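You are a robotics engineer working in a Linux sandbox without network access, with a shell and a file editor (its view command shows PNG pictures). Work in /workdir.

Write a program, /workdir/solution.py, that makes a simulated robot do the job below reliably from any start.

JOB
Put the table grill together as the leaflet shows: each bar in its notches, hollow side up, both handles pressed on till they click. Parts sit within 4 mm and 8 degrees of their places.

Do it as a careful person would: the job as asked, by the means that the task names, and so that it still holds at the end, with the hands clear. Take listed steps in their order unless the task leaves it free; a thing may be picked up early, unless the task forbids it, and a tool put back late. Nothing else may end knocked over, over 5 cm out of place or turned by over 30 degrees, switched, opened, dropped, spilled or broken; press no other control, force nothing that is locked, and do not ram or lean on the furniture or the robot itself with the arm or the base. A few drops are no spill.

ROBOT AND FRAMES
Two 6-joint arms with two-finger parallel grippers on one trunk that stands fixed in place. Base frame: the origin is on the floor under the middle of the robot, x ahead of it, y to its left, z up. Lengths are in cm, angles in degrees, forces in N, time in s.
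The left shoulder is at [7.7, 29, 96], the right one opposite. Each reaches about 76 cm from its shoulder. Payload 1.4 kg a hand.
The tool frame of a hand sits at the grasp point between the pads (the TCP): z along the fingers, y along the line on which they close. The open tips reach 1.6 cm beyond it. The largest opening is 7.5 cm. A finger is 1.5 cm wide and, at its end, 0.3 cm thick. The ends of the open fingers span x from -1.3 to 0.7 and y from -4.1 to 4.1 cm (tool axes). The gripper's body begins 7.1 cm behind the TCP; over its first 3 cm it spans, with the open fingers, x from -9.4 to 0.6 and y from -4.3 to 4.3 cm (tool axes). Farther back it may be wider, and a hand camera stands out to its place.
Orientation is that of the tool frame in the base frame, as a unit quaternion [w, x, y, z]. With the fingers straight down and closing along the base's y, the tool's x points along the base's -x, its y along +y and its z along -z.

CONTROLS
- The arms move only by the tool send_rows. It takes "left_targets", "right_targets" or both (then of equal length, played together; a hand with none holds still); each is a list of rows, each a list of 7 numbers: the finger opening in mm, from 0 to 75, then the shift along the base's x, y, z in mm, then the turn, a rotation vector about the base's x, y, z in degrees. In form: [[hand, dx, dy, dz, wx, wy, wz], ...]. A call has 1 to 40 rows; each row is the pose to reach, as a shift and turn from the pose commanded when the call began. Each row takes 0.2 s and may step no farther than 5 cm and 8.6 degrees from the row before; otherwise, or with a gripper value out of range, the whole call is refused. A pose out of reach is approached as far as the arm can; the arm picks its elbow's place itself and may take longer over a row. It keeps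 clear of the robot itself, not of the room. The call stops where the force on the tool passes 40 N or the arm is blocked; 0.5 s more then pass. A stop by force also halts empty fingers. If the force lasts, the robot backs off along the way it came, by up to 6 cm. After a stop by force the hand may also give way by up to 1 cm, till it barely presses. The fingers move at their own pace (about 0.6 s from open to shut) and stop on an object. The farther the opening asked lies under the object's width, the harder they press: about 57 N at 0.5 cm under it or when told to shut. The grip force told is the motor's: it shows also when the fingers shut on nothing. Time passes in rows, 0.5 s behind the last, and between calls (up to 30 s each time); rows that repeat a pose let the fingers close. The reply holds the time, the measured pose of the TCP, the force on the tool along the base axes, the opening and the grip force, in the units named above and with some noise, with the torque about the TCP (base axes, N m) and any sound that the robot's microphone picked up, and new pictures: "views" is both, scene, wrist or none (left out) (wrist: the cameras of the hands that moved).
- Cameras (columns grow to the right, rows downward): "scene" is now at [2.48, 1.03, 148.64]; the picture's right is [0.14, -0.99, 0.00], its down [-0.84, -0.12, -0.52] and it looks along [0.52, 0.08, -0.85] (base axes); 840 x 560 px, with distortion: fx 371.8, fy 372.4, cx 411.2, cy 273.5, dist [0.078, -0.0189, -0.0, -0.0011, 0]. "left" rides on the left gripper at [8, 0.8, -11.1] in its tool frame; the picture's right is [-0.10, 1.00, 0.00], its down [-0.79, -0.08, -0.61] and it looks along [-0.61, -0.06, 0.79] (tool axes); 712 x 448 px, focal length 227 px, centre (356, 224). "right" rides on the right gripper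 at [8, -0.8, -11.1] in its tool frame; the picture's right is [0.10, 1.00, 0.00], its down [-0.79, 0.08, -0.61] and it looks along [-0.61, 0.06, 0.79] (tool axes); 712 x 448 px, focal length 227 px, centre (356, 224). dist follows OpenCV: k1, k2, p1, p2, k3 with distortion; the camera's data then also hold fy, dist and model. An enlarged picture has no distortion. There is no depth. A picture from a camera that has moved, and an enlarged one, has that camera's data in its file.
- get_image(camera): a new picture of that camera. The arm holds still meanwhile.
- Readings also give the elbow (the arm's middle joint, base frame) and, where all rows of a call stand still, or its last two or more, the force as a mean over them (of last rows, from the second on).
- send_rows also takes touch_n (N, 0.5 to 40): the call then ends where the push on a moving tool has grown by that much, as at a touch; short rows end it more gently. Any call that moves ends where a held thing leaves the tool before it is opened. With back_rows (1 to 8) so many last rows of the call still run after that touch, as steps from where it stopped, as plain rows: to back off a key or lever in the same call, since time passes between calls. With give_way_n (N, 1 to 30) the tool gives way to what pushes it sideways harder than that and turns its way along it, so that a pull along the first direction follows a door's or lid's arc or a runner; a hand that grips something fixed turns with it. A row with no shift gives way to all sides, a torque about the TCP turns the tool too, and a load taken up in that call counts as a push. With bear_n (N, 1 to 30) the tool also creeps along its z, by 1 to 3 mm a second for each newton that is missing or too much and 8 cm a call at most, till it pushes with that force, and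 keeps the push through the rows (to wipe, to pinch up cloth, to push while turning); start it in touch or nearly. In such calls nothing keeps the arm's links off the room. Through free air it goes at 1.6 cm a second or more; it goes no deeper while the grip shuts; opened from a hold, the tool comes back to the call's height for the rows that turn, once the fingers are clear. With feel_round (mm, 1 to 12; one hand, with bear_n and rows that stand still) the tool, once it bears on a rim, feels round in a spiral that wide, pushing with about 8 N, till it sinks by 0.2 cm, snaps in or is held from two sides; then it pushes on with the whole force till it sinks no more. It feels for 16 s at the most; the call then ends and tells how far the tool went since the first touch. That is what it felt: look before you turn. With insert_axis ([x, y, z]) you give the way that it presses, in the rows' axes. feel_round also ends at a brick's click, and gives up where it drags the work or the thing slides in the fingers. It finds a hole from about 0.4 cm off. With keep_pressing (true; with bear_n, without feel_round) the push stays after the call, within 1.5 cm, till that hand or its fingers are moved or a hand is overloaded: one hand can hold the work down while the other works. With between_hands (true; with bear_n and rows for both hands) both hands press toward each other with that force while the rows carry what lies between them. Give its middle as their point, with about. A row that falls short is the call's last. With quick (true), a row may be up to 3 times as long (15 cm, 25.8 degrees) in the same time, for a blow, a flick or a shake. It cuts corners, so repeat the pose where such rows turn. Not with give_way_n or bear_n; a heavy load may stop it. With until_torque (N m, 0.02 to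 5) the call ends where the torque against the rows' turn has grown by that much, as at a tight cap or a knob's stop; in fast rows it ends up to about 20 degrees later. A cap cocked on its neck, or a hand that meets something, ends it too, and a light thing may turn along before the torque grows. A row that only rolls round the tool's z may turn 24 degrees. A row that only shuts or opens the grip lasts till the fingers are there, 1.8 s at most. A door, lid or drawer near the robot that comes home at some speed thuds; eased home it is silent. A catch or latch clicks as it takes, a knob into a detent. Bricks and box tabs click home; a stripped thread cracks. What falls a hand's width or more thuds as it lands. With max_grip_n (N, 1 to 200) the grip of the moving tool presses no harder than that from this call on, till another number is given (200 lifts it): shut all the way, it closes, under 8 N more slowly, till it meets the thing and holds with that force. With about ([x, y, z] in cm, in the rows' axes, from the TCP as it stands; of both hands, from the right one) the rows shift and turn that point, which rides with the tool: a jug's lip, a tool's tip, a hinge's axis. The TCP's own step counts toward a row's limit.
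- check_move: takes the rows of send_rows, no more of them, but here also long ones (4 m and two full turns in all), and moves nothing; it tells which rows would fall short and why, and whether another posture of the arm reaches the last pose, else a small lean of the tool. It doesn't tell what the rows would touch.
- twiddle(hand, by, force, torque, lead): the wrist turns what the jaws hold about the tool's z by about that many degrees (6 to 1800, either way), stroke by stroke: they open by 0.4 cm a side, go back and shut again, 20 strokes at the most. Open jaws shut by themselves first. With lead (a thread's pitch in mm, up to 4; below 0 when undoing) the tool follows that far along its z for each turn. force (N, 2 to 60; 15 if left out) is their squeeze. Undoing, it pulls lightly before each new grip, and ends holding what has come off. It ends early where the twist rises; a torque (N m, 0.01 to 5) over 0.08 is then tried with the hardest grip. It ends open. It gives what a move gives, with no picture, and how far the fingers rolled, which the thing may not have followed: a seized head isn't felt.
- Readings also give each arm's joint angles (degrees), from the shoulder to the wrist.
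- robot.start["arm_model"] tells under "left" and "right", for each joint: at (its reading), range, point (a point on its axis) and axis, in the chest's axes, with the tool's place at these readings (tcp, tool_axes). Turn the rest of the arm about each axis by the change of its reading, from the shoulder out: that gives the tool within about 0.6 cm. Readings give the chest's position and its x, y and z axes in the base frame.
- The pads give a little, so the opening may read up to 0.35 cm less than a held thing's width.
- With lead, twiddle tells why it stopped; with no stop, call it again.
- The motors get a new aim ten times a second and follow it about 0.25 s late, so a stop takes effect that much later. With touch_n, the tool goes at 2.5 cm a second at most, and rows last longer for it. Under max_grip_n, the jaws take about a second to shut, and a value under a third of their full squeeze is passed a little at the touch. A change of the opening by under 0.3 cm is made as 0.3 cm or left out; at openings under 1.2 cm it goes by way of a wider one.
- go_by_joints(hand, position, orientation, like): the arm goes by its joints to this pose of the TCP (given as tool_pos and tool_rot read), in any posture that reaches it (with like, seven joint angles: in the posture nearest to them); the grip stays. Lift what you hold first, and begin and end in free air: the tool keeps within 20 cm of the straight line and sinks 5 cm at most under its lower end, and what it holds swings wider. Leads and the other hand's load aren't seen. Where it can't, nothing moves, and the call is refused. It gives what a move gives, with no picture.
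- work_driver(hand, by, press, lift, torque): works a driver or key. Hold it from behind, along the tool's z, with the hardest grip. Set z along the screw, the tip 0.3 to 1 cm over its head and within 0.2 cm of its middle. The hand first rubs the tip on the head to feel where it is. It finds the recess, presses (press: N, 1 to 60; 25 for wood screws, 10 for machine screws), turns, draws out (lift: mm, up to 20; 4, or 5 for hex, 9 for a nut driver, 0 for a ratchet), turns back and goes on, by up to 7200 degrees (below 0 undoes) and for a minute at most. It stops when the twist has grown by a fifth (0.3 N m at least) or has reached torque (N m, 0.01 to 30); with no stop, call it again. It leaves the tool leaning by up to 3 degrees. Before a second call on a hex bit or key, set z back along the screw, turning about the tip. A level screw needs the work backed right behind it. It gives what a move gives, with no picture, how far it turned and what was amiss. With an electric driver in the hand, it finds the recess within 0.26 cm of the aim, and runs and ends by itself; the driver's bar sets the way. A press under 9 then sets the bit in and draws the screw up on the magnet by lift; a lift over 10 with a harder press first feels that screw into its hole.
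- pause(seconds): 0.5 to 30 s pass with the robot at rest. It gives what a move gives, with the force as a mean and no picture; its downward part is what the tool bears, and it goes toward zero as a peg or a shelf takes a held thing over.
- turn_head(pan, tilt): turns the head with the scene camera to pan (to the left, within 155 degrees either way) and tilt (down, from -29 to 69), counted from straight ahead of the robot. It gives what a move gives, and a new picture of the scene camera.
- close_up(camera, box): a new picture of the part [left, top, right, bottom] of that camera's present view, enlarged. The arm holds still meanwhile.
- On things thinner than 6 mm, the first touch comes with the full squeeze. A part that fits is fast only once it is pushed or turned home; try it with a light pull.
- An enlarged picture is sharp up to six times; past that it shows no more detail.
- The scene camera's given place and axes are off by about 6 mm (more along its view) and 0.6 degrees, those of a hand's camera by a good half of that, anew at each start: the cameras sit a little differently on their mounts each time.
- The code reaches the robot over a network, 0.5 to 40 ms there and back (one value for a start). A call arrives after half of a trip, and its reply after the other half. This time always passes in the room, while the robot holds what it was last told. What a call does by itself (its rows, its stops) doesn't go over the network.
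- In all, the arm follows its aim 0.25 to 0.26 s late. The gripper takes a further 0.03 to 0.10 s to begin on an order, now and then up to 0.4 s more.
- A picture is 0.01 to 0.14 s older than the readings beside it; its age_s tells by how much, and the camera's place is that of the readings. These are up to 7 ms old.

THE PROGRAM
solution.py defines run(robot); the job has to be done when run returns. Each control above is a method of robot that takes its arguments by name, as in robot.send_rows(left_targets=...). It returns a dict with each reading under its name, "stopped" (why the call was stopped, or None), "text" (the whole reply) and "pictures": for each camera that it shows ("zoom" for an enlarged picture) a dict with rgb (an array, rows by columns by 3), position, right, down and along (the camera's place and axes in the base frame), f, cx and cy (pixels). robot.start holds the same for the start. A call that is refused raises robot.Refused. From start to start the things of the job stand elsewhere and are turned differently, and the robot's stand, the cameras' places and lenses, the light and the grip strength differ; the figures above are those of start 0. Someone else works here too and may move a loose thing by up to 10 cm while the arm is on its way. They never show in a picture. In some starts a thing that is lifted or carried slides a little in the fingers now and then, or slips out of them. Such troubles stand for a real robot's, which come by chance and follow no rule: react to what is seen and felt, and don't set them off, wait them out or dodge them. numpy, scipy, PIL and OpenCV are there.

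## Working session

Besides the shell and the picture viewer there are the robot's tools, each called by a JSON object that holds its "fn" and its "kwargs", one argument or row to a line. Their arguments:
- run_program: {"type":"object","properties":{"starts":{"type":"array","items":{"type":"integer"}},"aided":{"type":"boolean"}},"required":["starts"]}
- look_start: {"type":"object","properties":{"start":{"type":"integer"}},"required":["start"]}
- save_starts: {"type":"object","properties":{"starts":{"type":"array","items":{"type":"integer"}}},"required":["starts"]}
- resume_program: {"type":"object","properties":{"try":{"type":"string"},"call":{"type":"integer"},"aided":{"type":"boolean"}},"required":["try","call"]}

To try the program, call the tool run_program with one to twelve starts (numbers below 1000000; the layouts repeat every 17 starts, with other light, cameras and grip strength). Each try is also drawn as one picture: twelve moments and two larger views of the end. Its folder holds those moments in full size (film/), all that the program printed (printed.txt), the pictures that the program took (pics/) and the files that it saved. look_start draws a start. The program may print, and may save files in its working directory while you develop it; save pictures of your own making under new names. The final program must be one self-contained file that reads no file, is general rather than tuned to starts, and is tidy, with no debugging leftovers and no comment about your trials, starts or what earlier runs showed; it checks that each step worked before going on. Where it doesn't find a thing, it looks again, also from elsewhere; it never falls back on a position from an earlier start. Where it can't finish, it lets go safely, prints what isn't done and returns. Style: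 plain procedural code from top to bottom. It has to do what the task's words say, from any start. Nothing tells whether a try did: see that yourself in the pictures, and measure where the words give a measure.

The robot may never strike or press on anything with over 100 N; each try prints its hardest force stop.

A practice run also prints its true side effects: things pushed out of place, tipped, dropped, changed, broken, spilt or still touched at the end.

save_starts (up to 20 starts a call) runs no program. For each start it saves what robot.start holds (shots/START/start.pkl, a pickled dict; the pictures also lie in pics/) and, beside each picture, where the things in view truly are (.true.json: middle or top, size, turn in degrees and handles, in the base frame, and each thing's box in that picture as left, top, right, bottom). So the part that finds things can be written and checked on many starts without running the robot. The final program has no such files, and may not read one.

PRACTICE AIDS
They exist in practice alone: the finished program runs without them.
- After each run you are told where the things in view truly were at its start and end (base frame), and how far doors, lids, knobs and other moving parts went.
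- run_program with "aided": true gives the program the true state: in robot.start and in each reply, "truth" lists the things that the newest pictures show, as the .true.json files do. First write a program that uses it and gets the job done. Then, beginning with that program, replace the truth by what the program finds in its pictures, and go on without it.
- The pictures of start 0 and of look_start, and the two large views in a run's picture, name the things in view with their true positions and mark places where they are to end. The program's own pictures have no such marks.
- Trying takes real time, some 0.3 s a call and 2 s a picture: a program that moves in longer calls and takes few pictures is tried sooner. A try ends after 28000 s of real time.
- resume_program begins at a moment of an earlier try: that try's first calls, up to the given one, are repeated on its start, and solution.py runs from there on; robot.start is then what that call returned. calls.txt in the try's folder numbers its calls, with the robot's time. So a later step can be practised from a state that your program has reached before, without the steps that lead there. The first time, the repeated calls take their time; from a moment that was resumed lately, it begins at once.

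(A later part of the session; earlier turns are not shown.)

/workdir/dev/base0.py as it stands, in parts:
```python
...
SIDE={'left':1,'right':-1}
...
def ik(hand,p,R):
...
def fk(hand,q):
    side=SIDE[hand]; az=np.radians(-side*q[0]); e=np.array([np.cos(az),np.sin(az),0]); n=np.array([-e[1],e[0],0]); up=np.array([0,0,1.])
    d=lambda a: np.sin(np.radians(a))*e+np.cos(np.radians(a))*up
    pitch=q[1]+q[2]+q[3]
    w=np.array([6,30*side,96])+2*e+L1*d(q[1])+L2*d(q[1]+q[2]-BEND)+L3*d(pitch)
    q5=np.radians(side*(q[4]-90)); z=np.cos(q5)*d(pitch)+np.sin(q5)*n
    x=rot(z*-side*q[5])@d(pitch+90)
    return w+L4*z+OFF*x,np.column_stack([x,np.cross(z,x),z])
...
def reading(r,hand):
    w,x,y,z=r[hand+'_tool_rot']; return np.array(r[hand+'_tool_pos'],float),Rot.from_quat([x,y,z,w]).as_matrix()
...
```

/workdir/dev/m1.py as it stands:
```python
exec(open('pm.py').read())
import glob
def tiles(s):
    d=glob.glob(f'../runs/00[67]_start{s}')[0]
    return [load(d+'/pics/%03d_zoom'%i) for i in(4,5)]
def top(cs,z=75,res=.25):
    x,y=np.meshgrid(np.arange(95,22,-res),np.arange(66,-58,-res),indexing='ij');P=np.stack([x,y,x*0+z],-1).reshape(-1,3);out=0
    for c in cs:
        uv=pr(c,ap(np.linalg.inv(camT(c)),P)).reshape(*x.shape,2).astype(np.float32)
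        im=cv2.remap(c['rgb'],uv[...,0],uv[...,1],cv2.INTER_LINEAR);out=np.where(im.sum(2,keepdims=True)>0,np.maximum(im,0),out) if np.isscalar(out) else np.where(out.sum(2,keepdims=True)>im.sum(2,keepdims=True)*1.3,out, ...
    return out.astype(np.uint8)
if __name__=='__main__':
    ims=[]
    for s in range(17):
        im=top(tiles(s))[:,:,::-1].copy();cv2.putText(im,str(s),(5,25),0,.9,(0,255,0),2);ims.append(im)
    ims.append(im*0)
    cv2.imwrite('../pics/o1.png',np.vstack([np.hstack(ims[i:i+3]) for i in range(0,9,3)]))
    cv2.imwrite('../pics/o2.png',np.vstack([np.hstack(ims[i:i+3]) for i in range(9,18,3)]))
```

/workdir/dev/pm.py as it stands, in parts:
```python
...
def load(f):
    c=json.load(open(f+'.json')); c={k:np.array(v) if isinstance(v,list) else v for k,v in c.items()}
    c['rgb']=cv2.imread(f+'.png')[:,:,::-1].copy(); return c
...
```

{"fn": "run_program", "kwargs": {
  "starts": [0,1,3]
}}

```text
start 0: the program ran to its end; ended at 84 s after 80 calls; force stops 0; side effects: none; picture: runs/008_start0/film.png
truly, at the start (base frame, cm): table grill middle [55.8, 4.5, 79.2], turned -89.0 degrees; ash pan middle [64.8, 32.4, 75.1], turned -94.0 degrees; coal grate middle [67.1, -30.3, 75.1], turned 149.0 degrees; grease cup middle [39.5, -35.7, 75.8], turned -177.0 degrees; grease gutter middle [33.0, 4.3, 74.8], turned -88.0 degrees; grill bar middle [41.5, 24.5, 75.0], turned -90.0 degrees; grill bar middle [41.2, 30.0, 75.0], turned -95.0 degrees; grill bar middle [42.1, 41.7, 75.0], turned -127.0 degrees; grill bar middle [41.1, -15.0, 75.0], turned -89.0 degrees; grill bar middle [41.3, -22.3, 75.0], turned -78.0 degrees; grill bar middle [41.1, -2.6, 75.0], turned -9.0 degrees; wooden handle middle [32.5, 18.7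, 75.5], turned -87.0 degrees; wooden handle middle [39.5, 12.1, 75.5], turned 17.0 degrees; long mixer tube middle [40.0, -42.0, 77.7], turned -90.0 degrees
truly, at the end (base frame, cm): table grill middle [55.8, 4.5, 79.2], turned -89.0 degrees; ash pan middle [64.8, 32.4, 75.1], turned -94.0 degrees; coal grate middle [67.1, -30.3, 75.1], turned 149.0 degrees; grease cup middle [39.5, -35.7, 75.8], turned -177.0 degrees; grease gutter middle [33.0, 4.3, 74.8], turned -88.0 degrees; grill bar middle [41.5, 24.5, 75.0], turned -90.0 degrees; grill bar middle [41.2, 30.0, 75.0], turned -95.0 degrees; grill bar middle [42.1, 41.7, 75.0], turned -127.0 degrees; grill bar middle [41.1, -15.0, 75.0], turned -89.0 degrees; grill bar middle [41.3, -22.3, 75.0], turned -78.0 degrees; grill bar middle [41.1, -2.6, 75.0], turned -9.0 degrees; wooden handle middle [32.5, 18.7, 75.5], turned -87.0 degrees; wooden handle middle [39.5, 12.1, 75.5], turned 17.0 degrees; leaflet middle [83.2, 25.1, 87.3], turned -92.0 degrees; long mixer tube middle [47.0, -47.0, 77.7], turned -90.0 degrees; long mixer tube middle [40.0, -42.0, 77.7], turned -90.0 degrees

start 1: the program ran to its end; ended at 82 s after 80 calls; force stops 0; side effects: none; picture: runs/008_start1/film.png
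truly, at the start (base frame, cm): table grill middle [56.7, 10.3, 79.2], turned -88.0 degrees; ash pan middle [60.9, 40.4, 75.1], turned -85.0 degrees; coal grate middle [65.1, -22.0, 75.1], turned -68.0 degrees; grease cup middle [41.3, 2.7, 75.8], turned -82.0 degrees; grease gutter middle [34.6, 4.8, 74.8], turned -93.0 degrees; grill bar middle [42.5, 30.1, 75.0], turned -90.0 degrees; grill bar middle [43.2, 35.0, 75.0], turned -87.0 degrees; grill bar middle [42.4, 44.6, 75.0], turned 111.0 degrees; grill bar middle [42.2, -10.4, 75.0], turned -88.0 degrees; grill bar middle [40.2, -17.9, 75.0], turned -102.0 degrees; grill bar middle [43.5, -30.9, 75.0], turned 93.0 degrees; wooden handle middle [38.3, 22.1, 75.5], turned -87.0 degrees; wooden handle middle [40.8, 13.8, 75.5], turned 120.0 degrees; long mixer tube middle [40.0, -37.0, 77.7], turned -90.0 degrees; short mixer tube middle [38.0, -45.0, 76.5], turned -90.0 degrees; long mixer tube middle [47.0, -42.0, 77.7], turned -90.0 degrees
truly, at the end (base frame, cm): table grill middle [56.7, 10.3, 79.2], turned -88.0 degrees; ash pan middle [60.9, 40.4, 75.1], turned -85.0 degrees; coal grate middle [65.1, -22.0, 75.1], turned -68.0 degrees; grease cup middle [41.3, 2.7, 75.8], turned -82.0 degrees; grease gutter middle [34.6, 4.8, 74.8], turned -93.0 degrees; grill bar middle [42.5, 30.1, 75.0], turned -90.0 degrees; grill bar middle [43.2, 35.0, 75.0], turned -87.0 degrees; grill bar middle [42.4, 44.6, 75.0], turned 111.0 degrees; grill bar middle [42.2, -10.4, 75.0], turned -88.0 degrees; grill bar middle [40.2, -17.9, 75.0], turned -102.0 degrees; grill bar middle [43.5, -30.9, 75.0], turned 93.0 degrees; wooden handle middle [38.3, 22.1, 75.5], turned -87.0 degrees; wooden handle middle [40.8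, 13.8, 75.5], turned 120.0 degrees; leaflet middle [79.6, 32.8, 87.3], turned -91.0 degrees; long mixer tube middle [47.0, -42.0, 77.7], turned -90.0 degrees; long mixer tube middle [40.0, -37.0, 77.7], turned -90.0 degrees

start 3: the program ran to its end; ended at 83 s after 80 calls; force stops 0; side effects: none; picture: runs/008_start3/film.png
truly, at the start (base frame, cm): table grill middle [60.0, -5.0, 79.2], turned -90.0 degrees; ash pan middle [66.7, 25.1, 75.1], turned -91.0 degrees; coal grate middle [69.5, -39.3, 75.1], turned -124.0 degrees; grease cup middle [43.7, -15.5, 75.8], turned -47.0 degrees; grease gutter middle [37.7, -8.2, 74.8], turned -92.0 degrees; grill bar middle [48.4, 14.7, 75.0], turned -91.0 degrees; grill bar middle [46.0, 21.6, 75.0], turned -79.0 degrees; grill bar middle [48.2, 33.4, 75.0], turned -122.0 degrees; grill bar middle [44.3, -24.2, 75.0], turned -87.0 degrees; grill bar middle [44.2, -29.5, 75.0], turned -86.0 degrees; grill bar middle [45.8, -37.5, 75.0], turned -102.0 degrees; wooden handle middle [44.3, 8.2, 75.5], turned -150.0 degrees; wooden handle middle [43.6, -2.6, 75.5], turned 82.0 degrees; long mixer tube middle [45.0, -52.0, 77.7], turned -90.0 degrees
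truly, at the end (base frame, cm): table grill middle [60.0, -5.0, 79.2], turned -90.0 degrees; ash pan middle [66.7, 25.1, 75.1], turned -91.0 degrees; coal grate middle [69.5, -39.3, 75.1], turned -124.0 degrees; grease cup middle [43.7, -15.5, 75.8], turned -47.0 degrees; grease gutter middle [37.7, -8.2, 74.8], turned -92.0 degrees; grill bar middle [48.4, 14.7, 75.0], turned -91.0 degrees; grill bar middle [46.0, 21.6, 75.0], turned -79.0 degrees; grill bar middle [48.2, 33.4, 75.0], turned -122.0 degrees; grill bar middle [44.3, -24.2, 75.0], turned -87.0 degrees; grill bar middle [44.2, -29.5, 75.0], turned -86.0 degrees; grill bar middle [45.8, -37.5, 75.0], turned -102.0 degrees; wooden handle middle [44.3, 8.2, 75.5], turned -150.0 degrees; wooden handle middle [43.6, -2.6, 75.5], turned 82.0 degrees; leaflet middle [85.9, 7.9, 87.3], turned -85.0 degrees
```

```bash
cd /workdir/dev && cat > plot.py <<'E'
import cv2,numpy as np
COL=[(0,0,220),(0,150,0),(220,0,0),(0,140,255),(180,0,180),(150,150,0),(0,0,0),(120,120,120)]
def plot(series,W=520,H=300,title=''):
    im=np.full((H,W,3),255,np.uint8);X=np.concatenate([np.asarray(x,float) for x,y in series]);Y=np.concatenate([np.asarray(y,float) for x,y in series])
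    f=lambda x,y:(int(40+(x-X.min())/(np.ptp(X)+1e-9)*(W-50)),int(H-20-(y-Y.min())/(np.ptp(Y)+1e-9)*(H-40)))
    st=10**np.floor(np.log10(np.ptp(Y)+1e-9));st=st/2 if np.ptp(Y)/st<4 else st
    for v in np.arange(np.ceil(Y.min()/st)*st,Y.max(),st): cv2.line(im,f(X.min(),v),f(X.max(),v),(215,215,215));cv2.putText(im,'%.3g'%(round(v,6)),(0,f(0,v)[1]),0,.4,(0,0,0))
    for i,(x,y) in enumerate(series): cv2.polylines(im,[np.array([f(a,b) for a,b in zip(x,y)])],False,COL[i%8],1,cv2.LINE_AA)
    cv2.putText(im,title,(50,14),0,.5,(0,0,0));return im
def grid(ims,cols,name):
    H=max(i.shape[0] for i in ims);W=max(i.shape[1] for i in ims);ims=[cv2.copyMakeBorder(i,0,H-i.shape[0],0,W-i.shape[1],0) for i in ims]
    ims+=[ims[0]*0]*(-len(ims)%cols);cv2.imwrite(f'/workdir/pics/{name}.png',np.vstack([np.hstack(ims[i:i+cols]) for i in range(0,len(ims),cols)]))
E
cat > a4.py <<'E'
exec(open('base0.py').read());from plot import *
L=[pickle.load(open(f'../runs/008_start{s}/log.pkl','rb')) for s in(0,1,3)]
ims=[]
for j in range(6):
    ser=[]
    for q0,out in L:
        for h in SIDE:
            ser.append((range(len(out)),[c[h][j]-np.delete(r[h+'_joint angles'],2)[j] for t,c,r in out]))
    ims.append(plot([(x[:70],y[:70]) for x,y in ser],760,300,f'J{j+1} cmd-q'))
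grid(ims,2,'o1')
q0,out=L[0]
for t,c,r in out[-10:]: print(np.round(c['left'],1),r['left_joint angles'],np.round(ik('left',*reading(r,'left'))[0],1),round(ik('left',*fk('left',c['left']))[1],2),r['stopped'])
print(out[-1][2]['text'])
E
python3 a4.py
```

```text
[ 9.4 36.  76.9 25.8 95.8  5.9] [9.9, 34.6, 0.0, 78.2, 24.9, 96.5, 6.7] [ 9.9 34.7 78.  25.1 96.4  6.7] 7.63 None
[12.4 32.5 74.9 25.3 98.8  8.9] [12.1, 34.4, 0.0, 75.5, 25.3, 97.9, 8.2] [12.1 34.4 75.4 25.3 97.8  8.1] 7.16 None
[12.4 35.  69.9 27.8 98.8  8.9] [12.1, 34.2, 0.0, 71.2, 26.6, 98.1, 8.2] [12.2 34.2 71.3 26.4 98.2  8.3] 6.06 None
[12.4 37.5 64.9 30.3 98.8  8.9] [12.1, 36.1, 0.0, 66.4, 29.2, 98.1, 8.2] [12.1 36.  66.4 29.1 98.   8.1] 5.05 None
[12.4 40.  59.9 32.8 98.8  8.9] [12.1, 38.4, 0.0, 61.3, 31.8, 98.1, 8.2] [12.2 38.3 61.4 31.7 98.2  8.2] 4.12 None
[12.4 42.5 54.9 35.3 98.8  8.9] [12.2, 41.0, 0.0, 56.5, 34.1, 98.2, 8.2] [12.1 40.9 56.5 34.  98.2  8.2] 3.29 None
[12.4 45.  49.9 37.8 98.8  8.9] [12.2, 43.3, 0.0, 51.9, 36.3, 98.2, 8.2] [12.2 43.3 51.9 36.3 98.3  8.2] 2.54 None
[12.4 46.5 46.9 39.3 98.8  8.9] [12.2, 44.8, 0.0, 48.6, 38.0, 98.2, 8.2] [12.2 44.9 48.4 38.1 98.3  8.2] 2.14 None
[12.4 48.  43.9 40.8 98.8  8.9] [12.2, 45.9, 0.0, 46.3, 39.3, 98.2, 8.2] [12.2 46.  46.1 39.4 98.2  8.3] 1.77 None
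[12.4 49.5 40.9 42.3 98.8  8.9] [12.2, 47.3, 0.0, 43.5, 40.7, 98.2, 8.2] [12.2 47.2 43.7 40.6 98.1  8.2] 1.44 None
t: 84.1
left_tool_pos: [66.02, 18.83, 100.43]
left_tool_rot: [0.415, 0.002, 0.91, -0.009]
left_ft_force: [-11.5, 3.4, -5.1]
left_ft_torque: [-0.02, -0.09, -0.07]
left_opening: 4.0
left_grasp_force: 0.1
left_joint angles: [12.2, 47.3, 0.0, 43.5, 40.7, 98.2, 8.2]
left_elbow: [26.9, 25.5, 113.89]
right_tool_pos: [66.26, -18.79, 100.4]
right_tool_rot: [0.415, 0.001, 0.91, 0.008]
right_ft_force: [-11.1, -2.3, -3.9]
right_ft_torque: [0.02, -0.04, 0.04]
right_opening: 4.0
right_grasp_force: 0.0
right_joint angles: [12.2, 48.5, 0.0, 41.4, 41.7, 98.4, 8.5]
right_elbow: [27.27, -25.4, 113.49]
left joints allow a turn about the tool's z of: [130.0, -110.0]
right joints allow a turn about the tool's z of: [110.0, -130.0]
chest position: [0.02, -0.01, 96.0]
chest axes: [[1.0, 0.0, 0.0], [0.0, 1.0, 0.0], [0.0, 0.0, 1.0]]
head pan, tilt: [8.3, 58.5]
```

View /workdir/pics/o1.png

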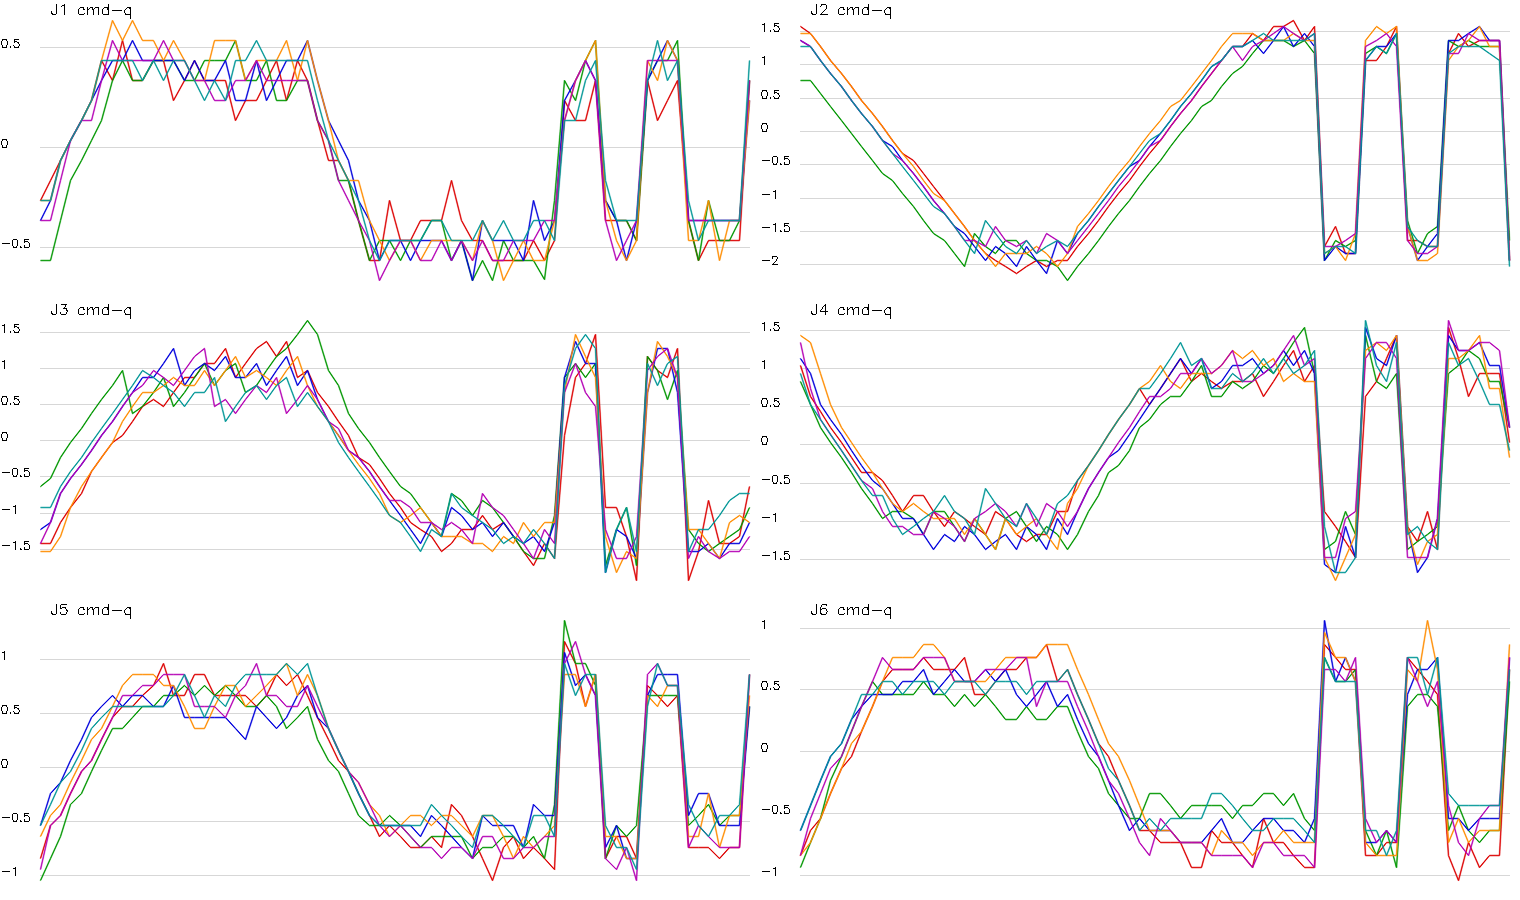

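```bash
cd /workdir
cd dev && cat > m2.py <<'E'
exec(open('m1.py').read().split("if __name__")[0]);from plot import *
ims=[]
for s in(0,6,9,12):
    im=top(tiles(s),74.5);L=np.log(cv2.GaussianBlur(im.astype(np.float32),(0,0),.7)+8)
    w=np.median(L[120:260,120:380].reshape(-1,3),0);print(w,np.median((L[...,0]-L[...,2])[120:260,120:380]),np.median((L[...,0]-L[...,1])[120:260,120:380]))
    a=L[...,0]-L[...,2];b=L[...,0]-L[...,1];a-=np.median(a[120:260,120:380]);b-=np.median(b[120:260,120:380]);l=L[...,1]-w[1]
    g=lambda x:cv2.cvtColor(np.clip(128+x*255,0,255).astype(np.uint8),cv2.COLOR_GRAY2BGR)
    ims+=[g(a*1.2),g((b-.3*a)*3),g(l/3)]
grid(ims,3,'o1')
E
python3 m2.py
```

```text
[4.9647617 4.7673984 4.5058804] 0.46270585 0.18014216
[4.9388323 4.790665  4.6032486] 0.3560531 0.13824868
[4.9474144 4.6807384 4.3616705] 0.58818173 0.24206138
[4.9821596 4.813674  4.597965 ] 0.39656067 0.14924788
```

View /workdir/pics/o1.png

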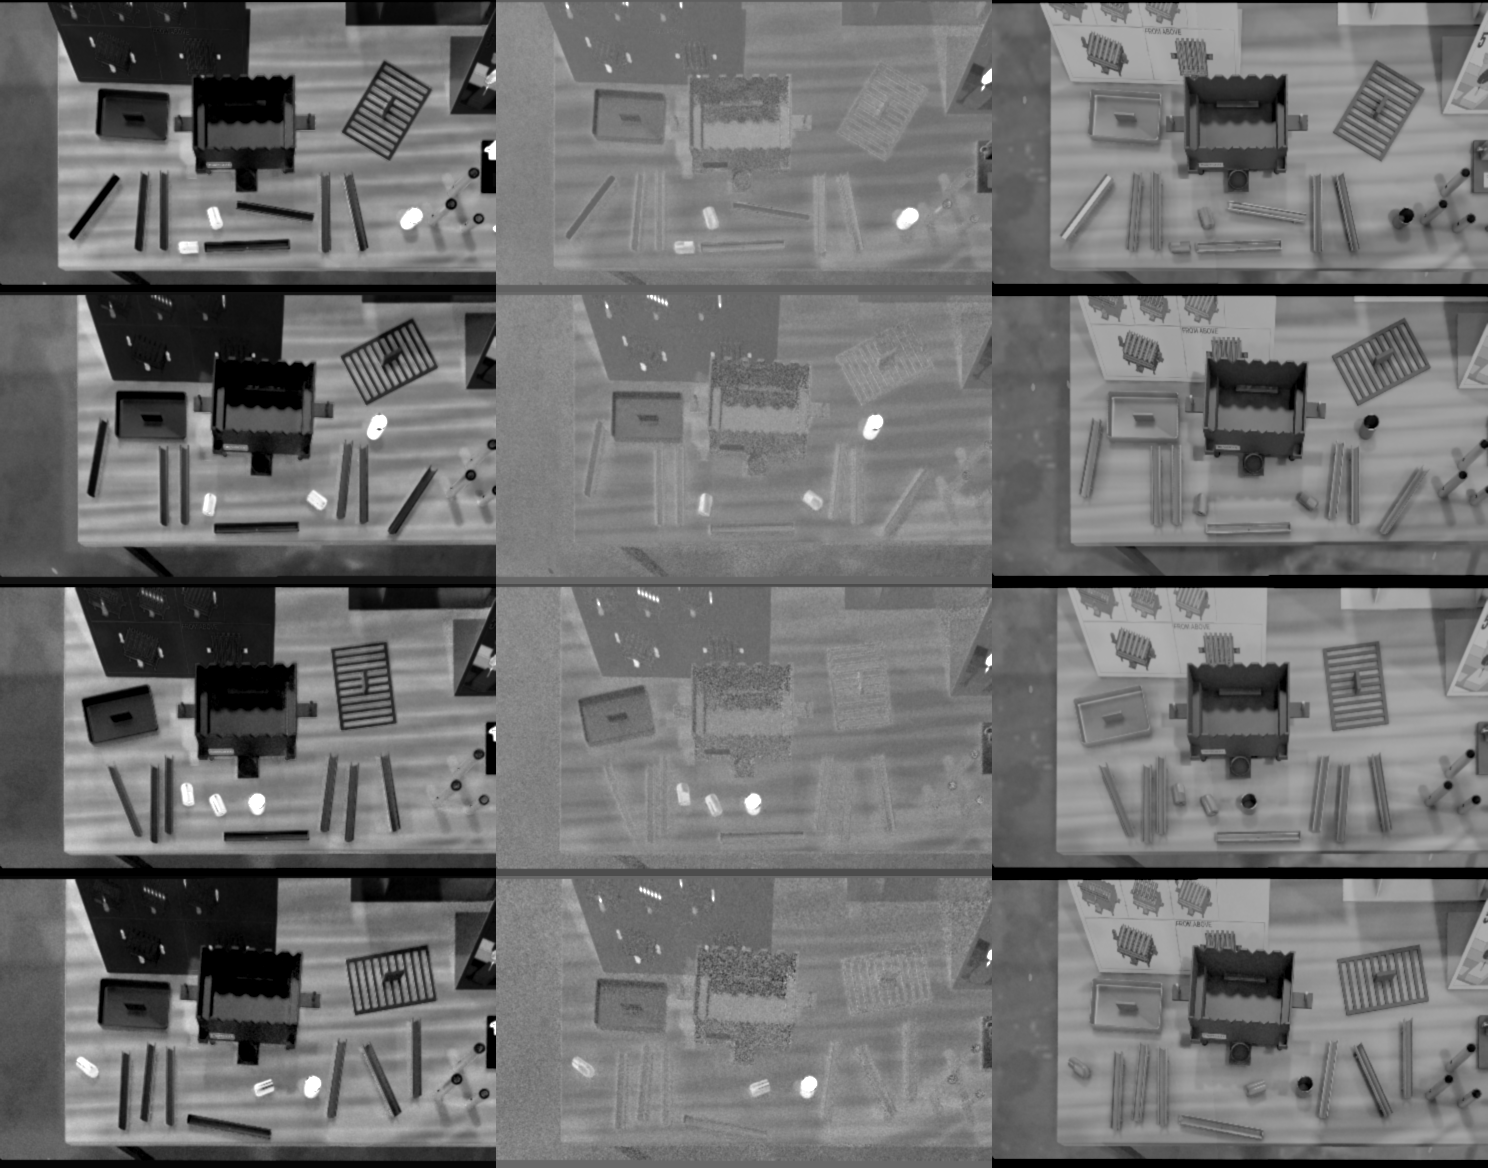

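```bash
cd /workdir/dev && python3 -c "
import cv2,numpy as np
from plot import *
a=cv2.imread('../runs/003_start0/pics/009_zoom.png');b=cv2.imread('../runs/004_start0/pics/012_zoom.png');c=cv2.imread('../runs/004_start0/pics/014_zoom.png');d=cv2.imread('../runs/003_start0/pics/010_zoom.png')
grid([cv2.resize(i,(712,448)) for i in(a,d,b,c)],2,'o1')"; python3 -c "
import pickle;B,CT,P=pickle.load(open('/workdir/dev/st.pkl','rb'))
for k in P: print(k,{a:round(float(b),2) for a,b in P[k].items()})"
```

```text
grill {'U': 7.9, 'V': 11.2, 't': 0.4, 'z0': 3.5, 'zfl': 3.9, 'cv': 2.6, 'zc0': 2.6, 'zc': 2.9, 'l0': 3.4, 'l1': 9.05, 'lz0': 4.5, 'lz1': 5.9, 'ru': 10.3, 'r0': 2.15, 'r1': 2.38, 'rz': 3.6, 'nz': 9.42, 'nw': 1.09, 'lv': 9.0, 'lz': 6.2, 'gu0': 6.05, 'gu1': 7.45, 'gv': 4.9, 'gz': 4.6, 'pu': 1.7, 'zp0': 7.1, 'zp': 7.4, 'pv': 14.35, 'pr': 0.4, 'zpin': 9.4, 'bu': 11.1, 'bu0': 10.8, 'bv0': 9.05, 'bv1': 11.1, 'bv2': 10.8, 'bz0': 6.9, 'bz': 7.2, 'bz1': 8.0, 'bz2': 8.0, 'pitch': 3.6, 'legu': 6.25, 'legv': 9.55, 'fr': 0.8, 'fz': 0.3, 'lr': 0.55}
pan {'h': 1.8, 't': 0.15, 'r': 0.7, 'fl': 0.2, 'tu': 0.3, 'tv': 2.5, 'tz': 2.2}
grate {'fu': 6.1, 'h': 0.3, 'pitch': 2.0, 'w': 0.45, 'tu': 0.45, 'tv': 2.3}
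gutter {'t': 0.12, 'r': 0.3, 'fl': 0.2}
bar {'H': 2.1, 'w': 1.0, 'wi': 0.79, 'zs': 1.3, 'zsi': 1.4, 'zv': 0.4, 'zvi': 0.7, 'f0': 6.85, 'f1': 7.15, 'fw': 1.0}
cup {'r0': 1.82, 'r1': 1.97, 'fl': 0.2}
handle {'r0': 1.4, 'z1': 2.0, 'r1': 1.5, 'z2': 3.5, 'z3': 4.3, 'r2': 1.2}
```

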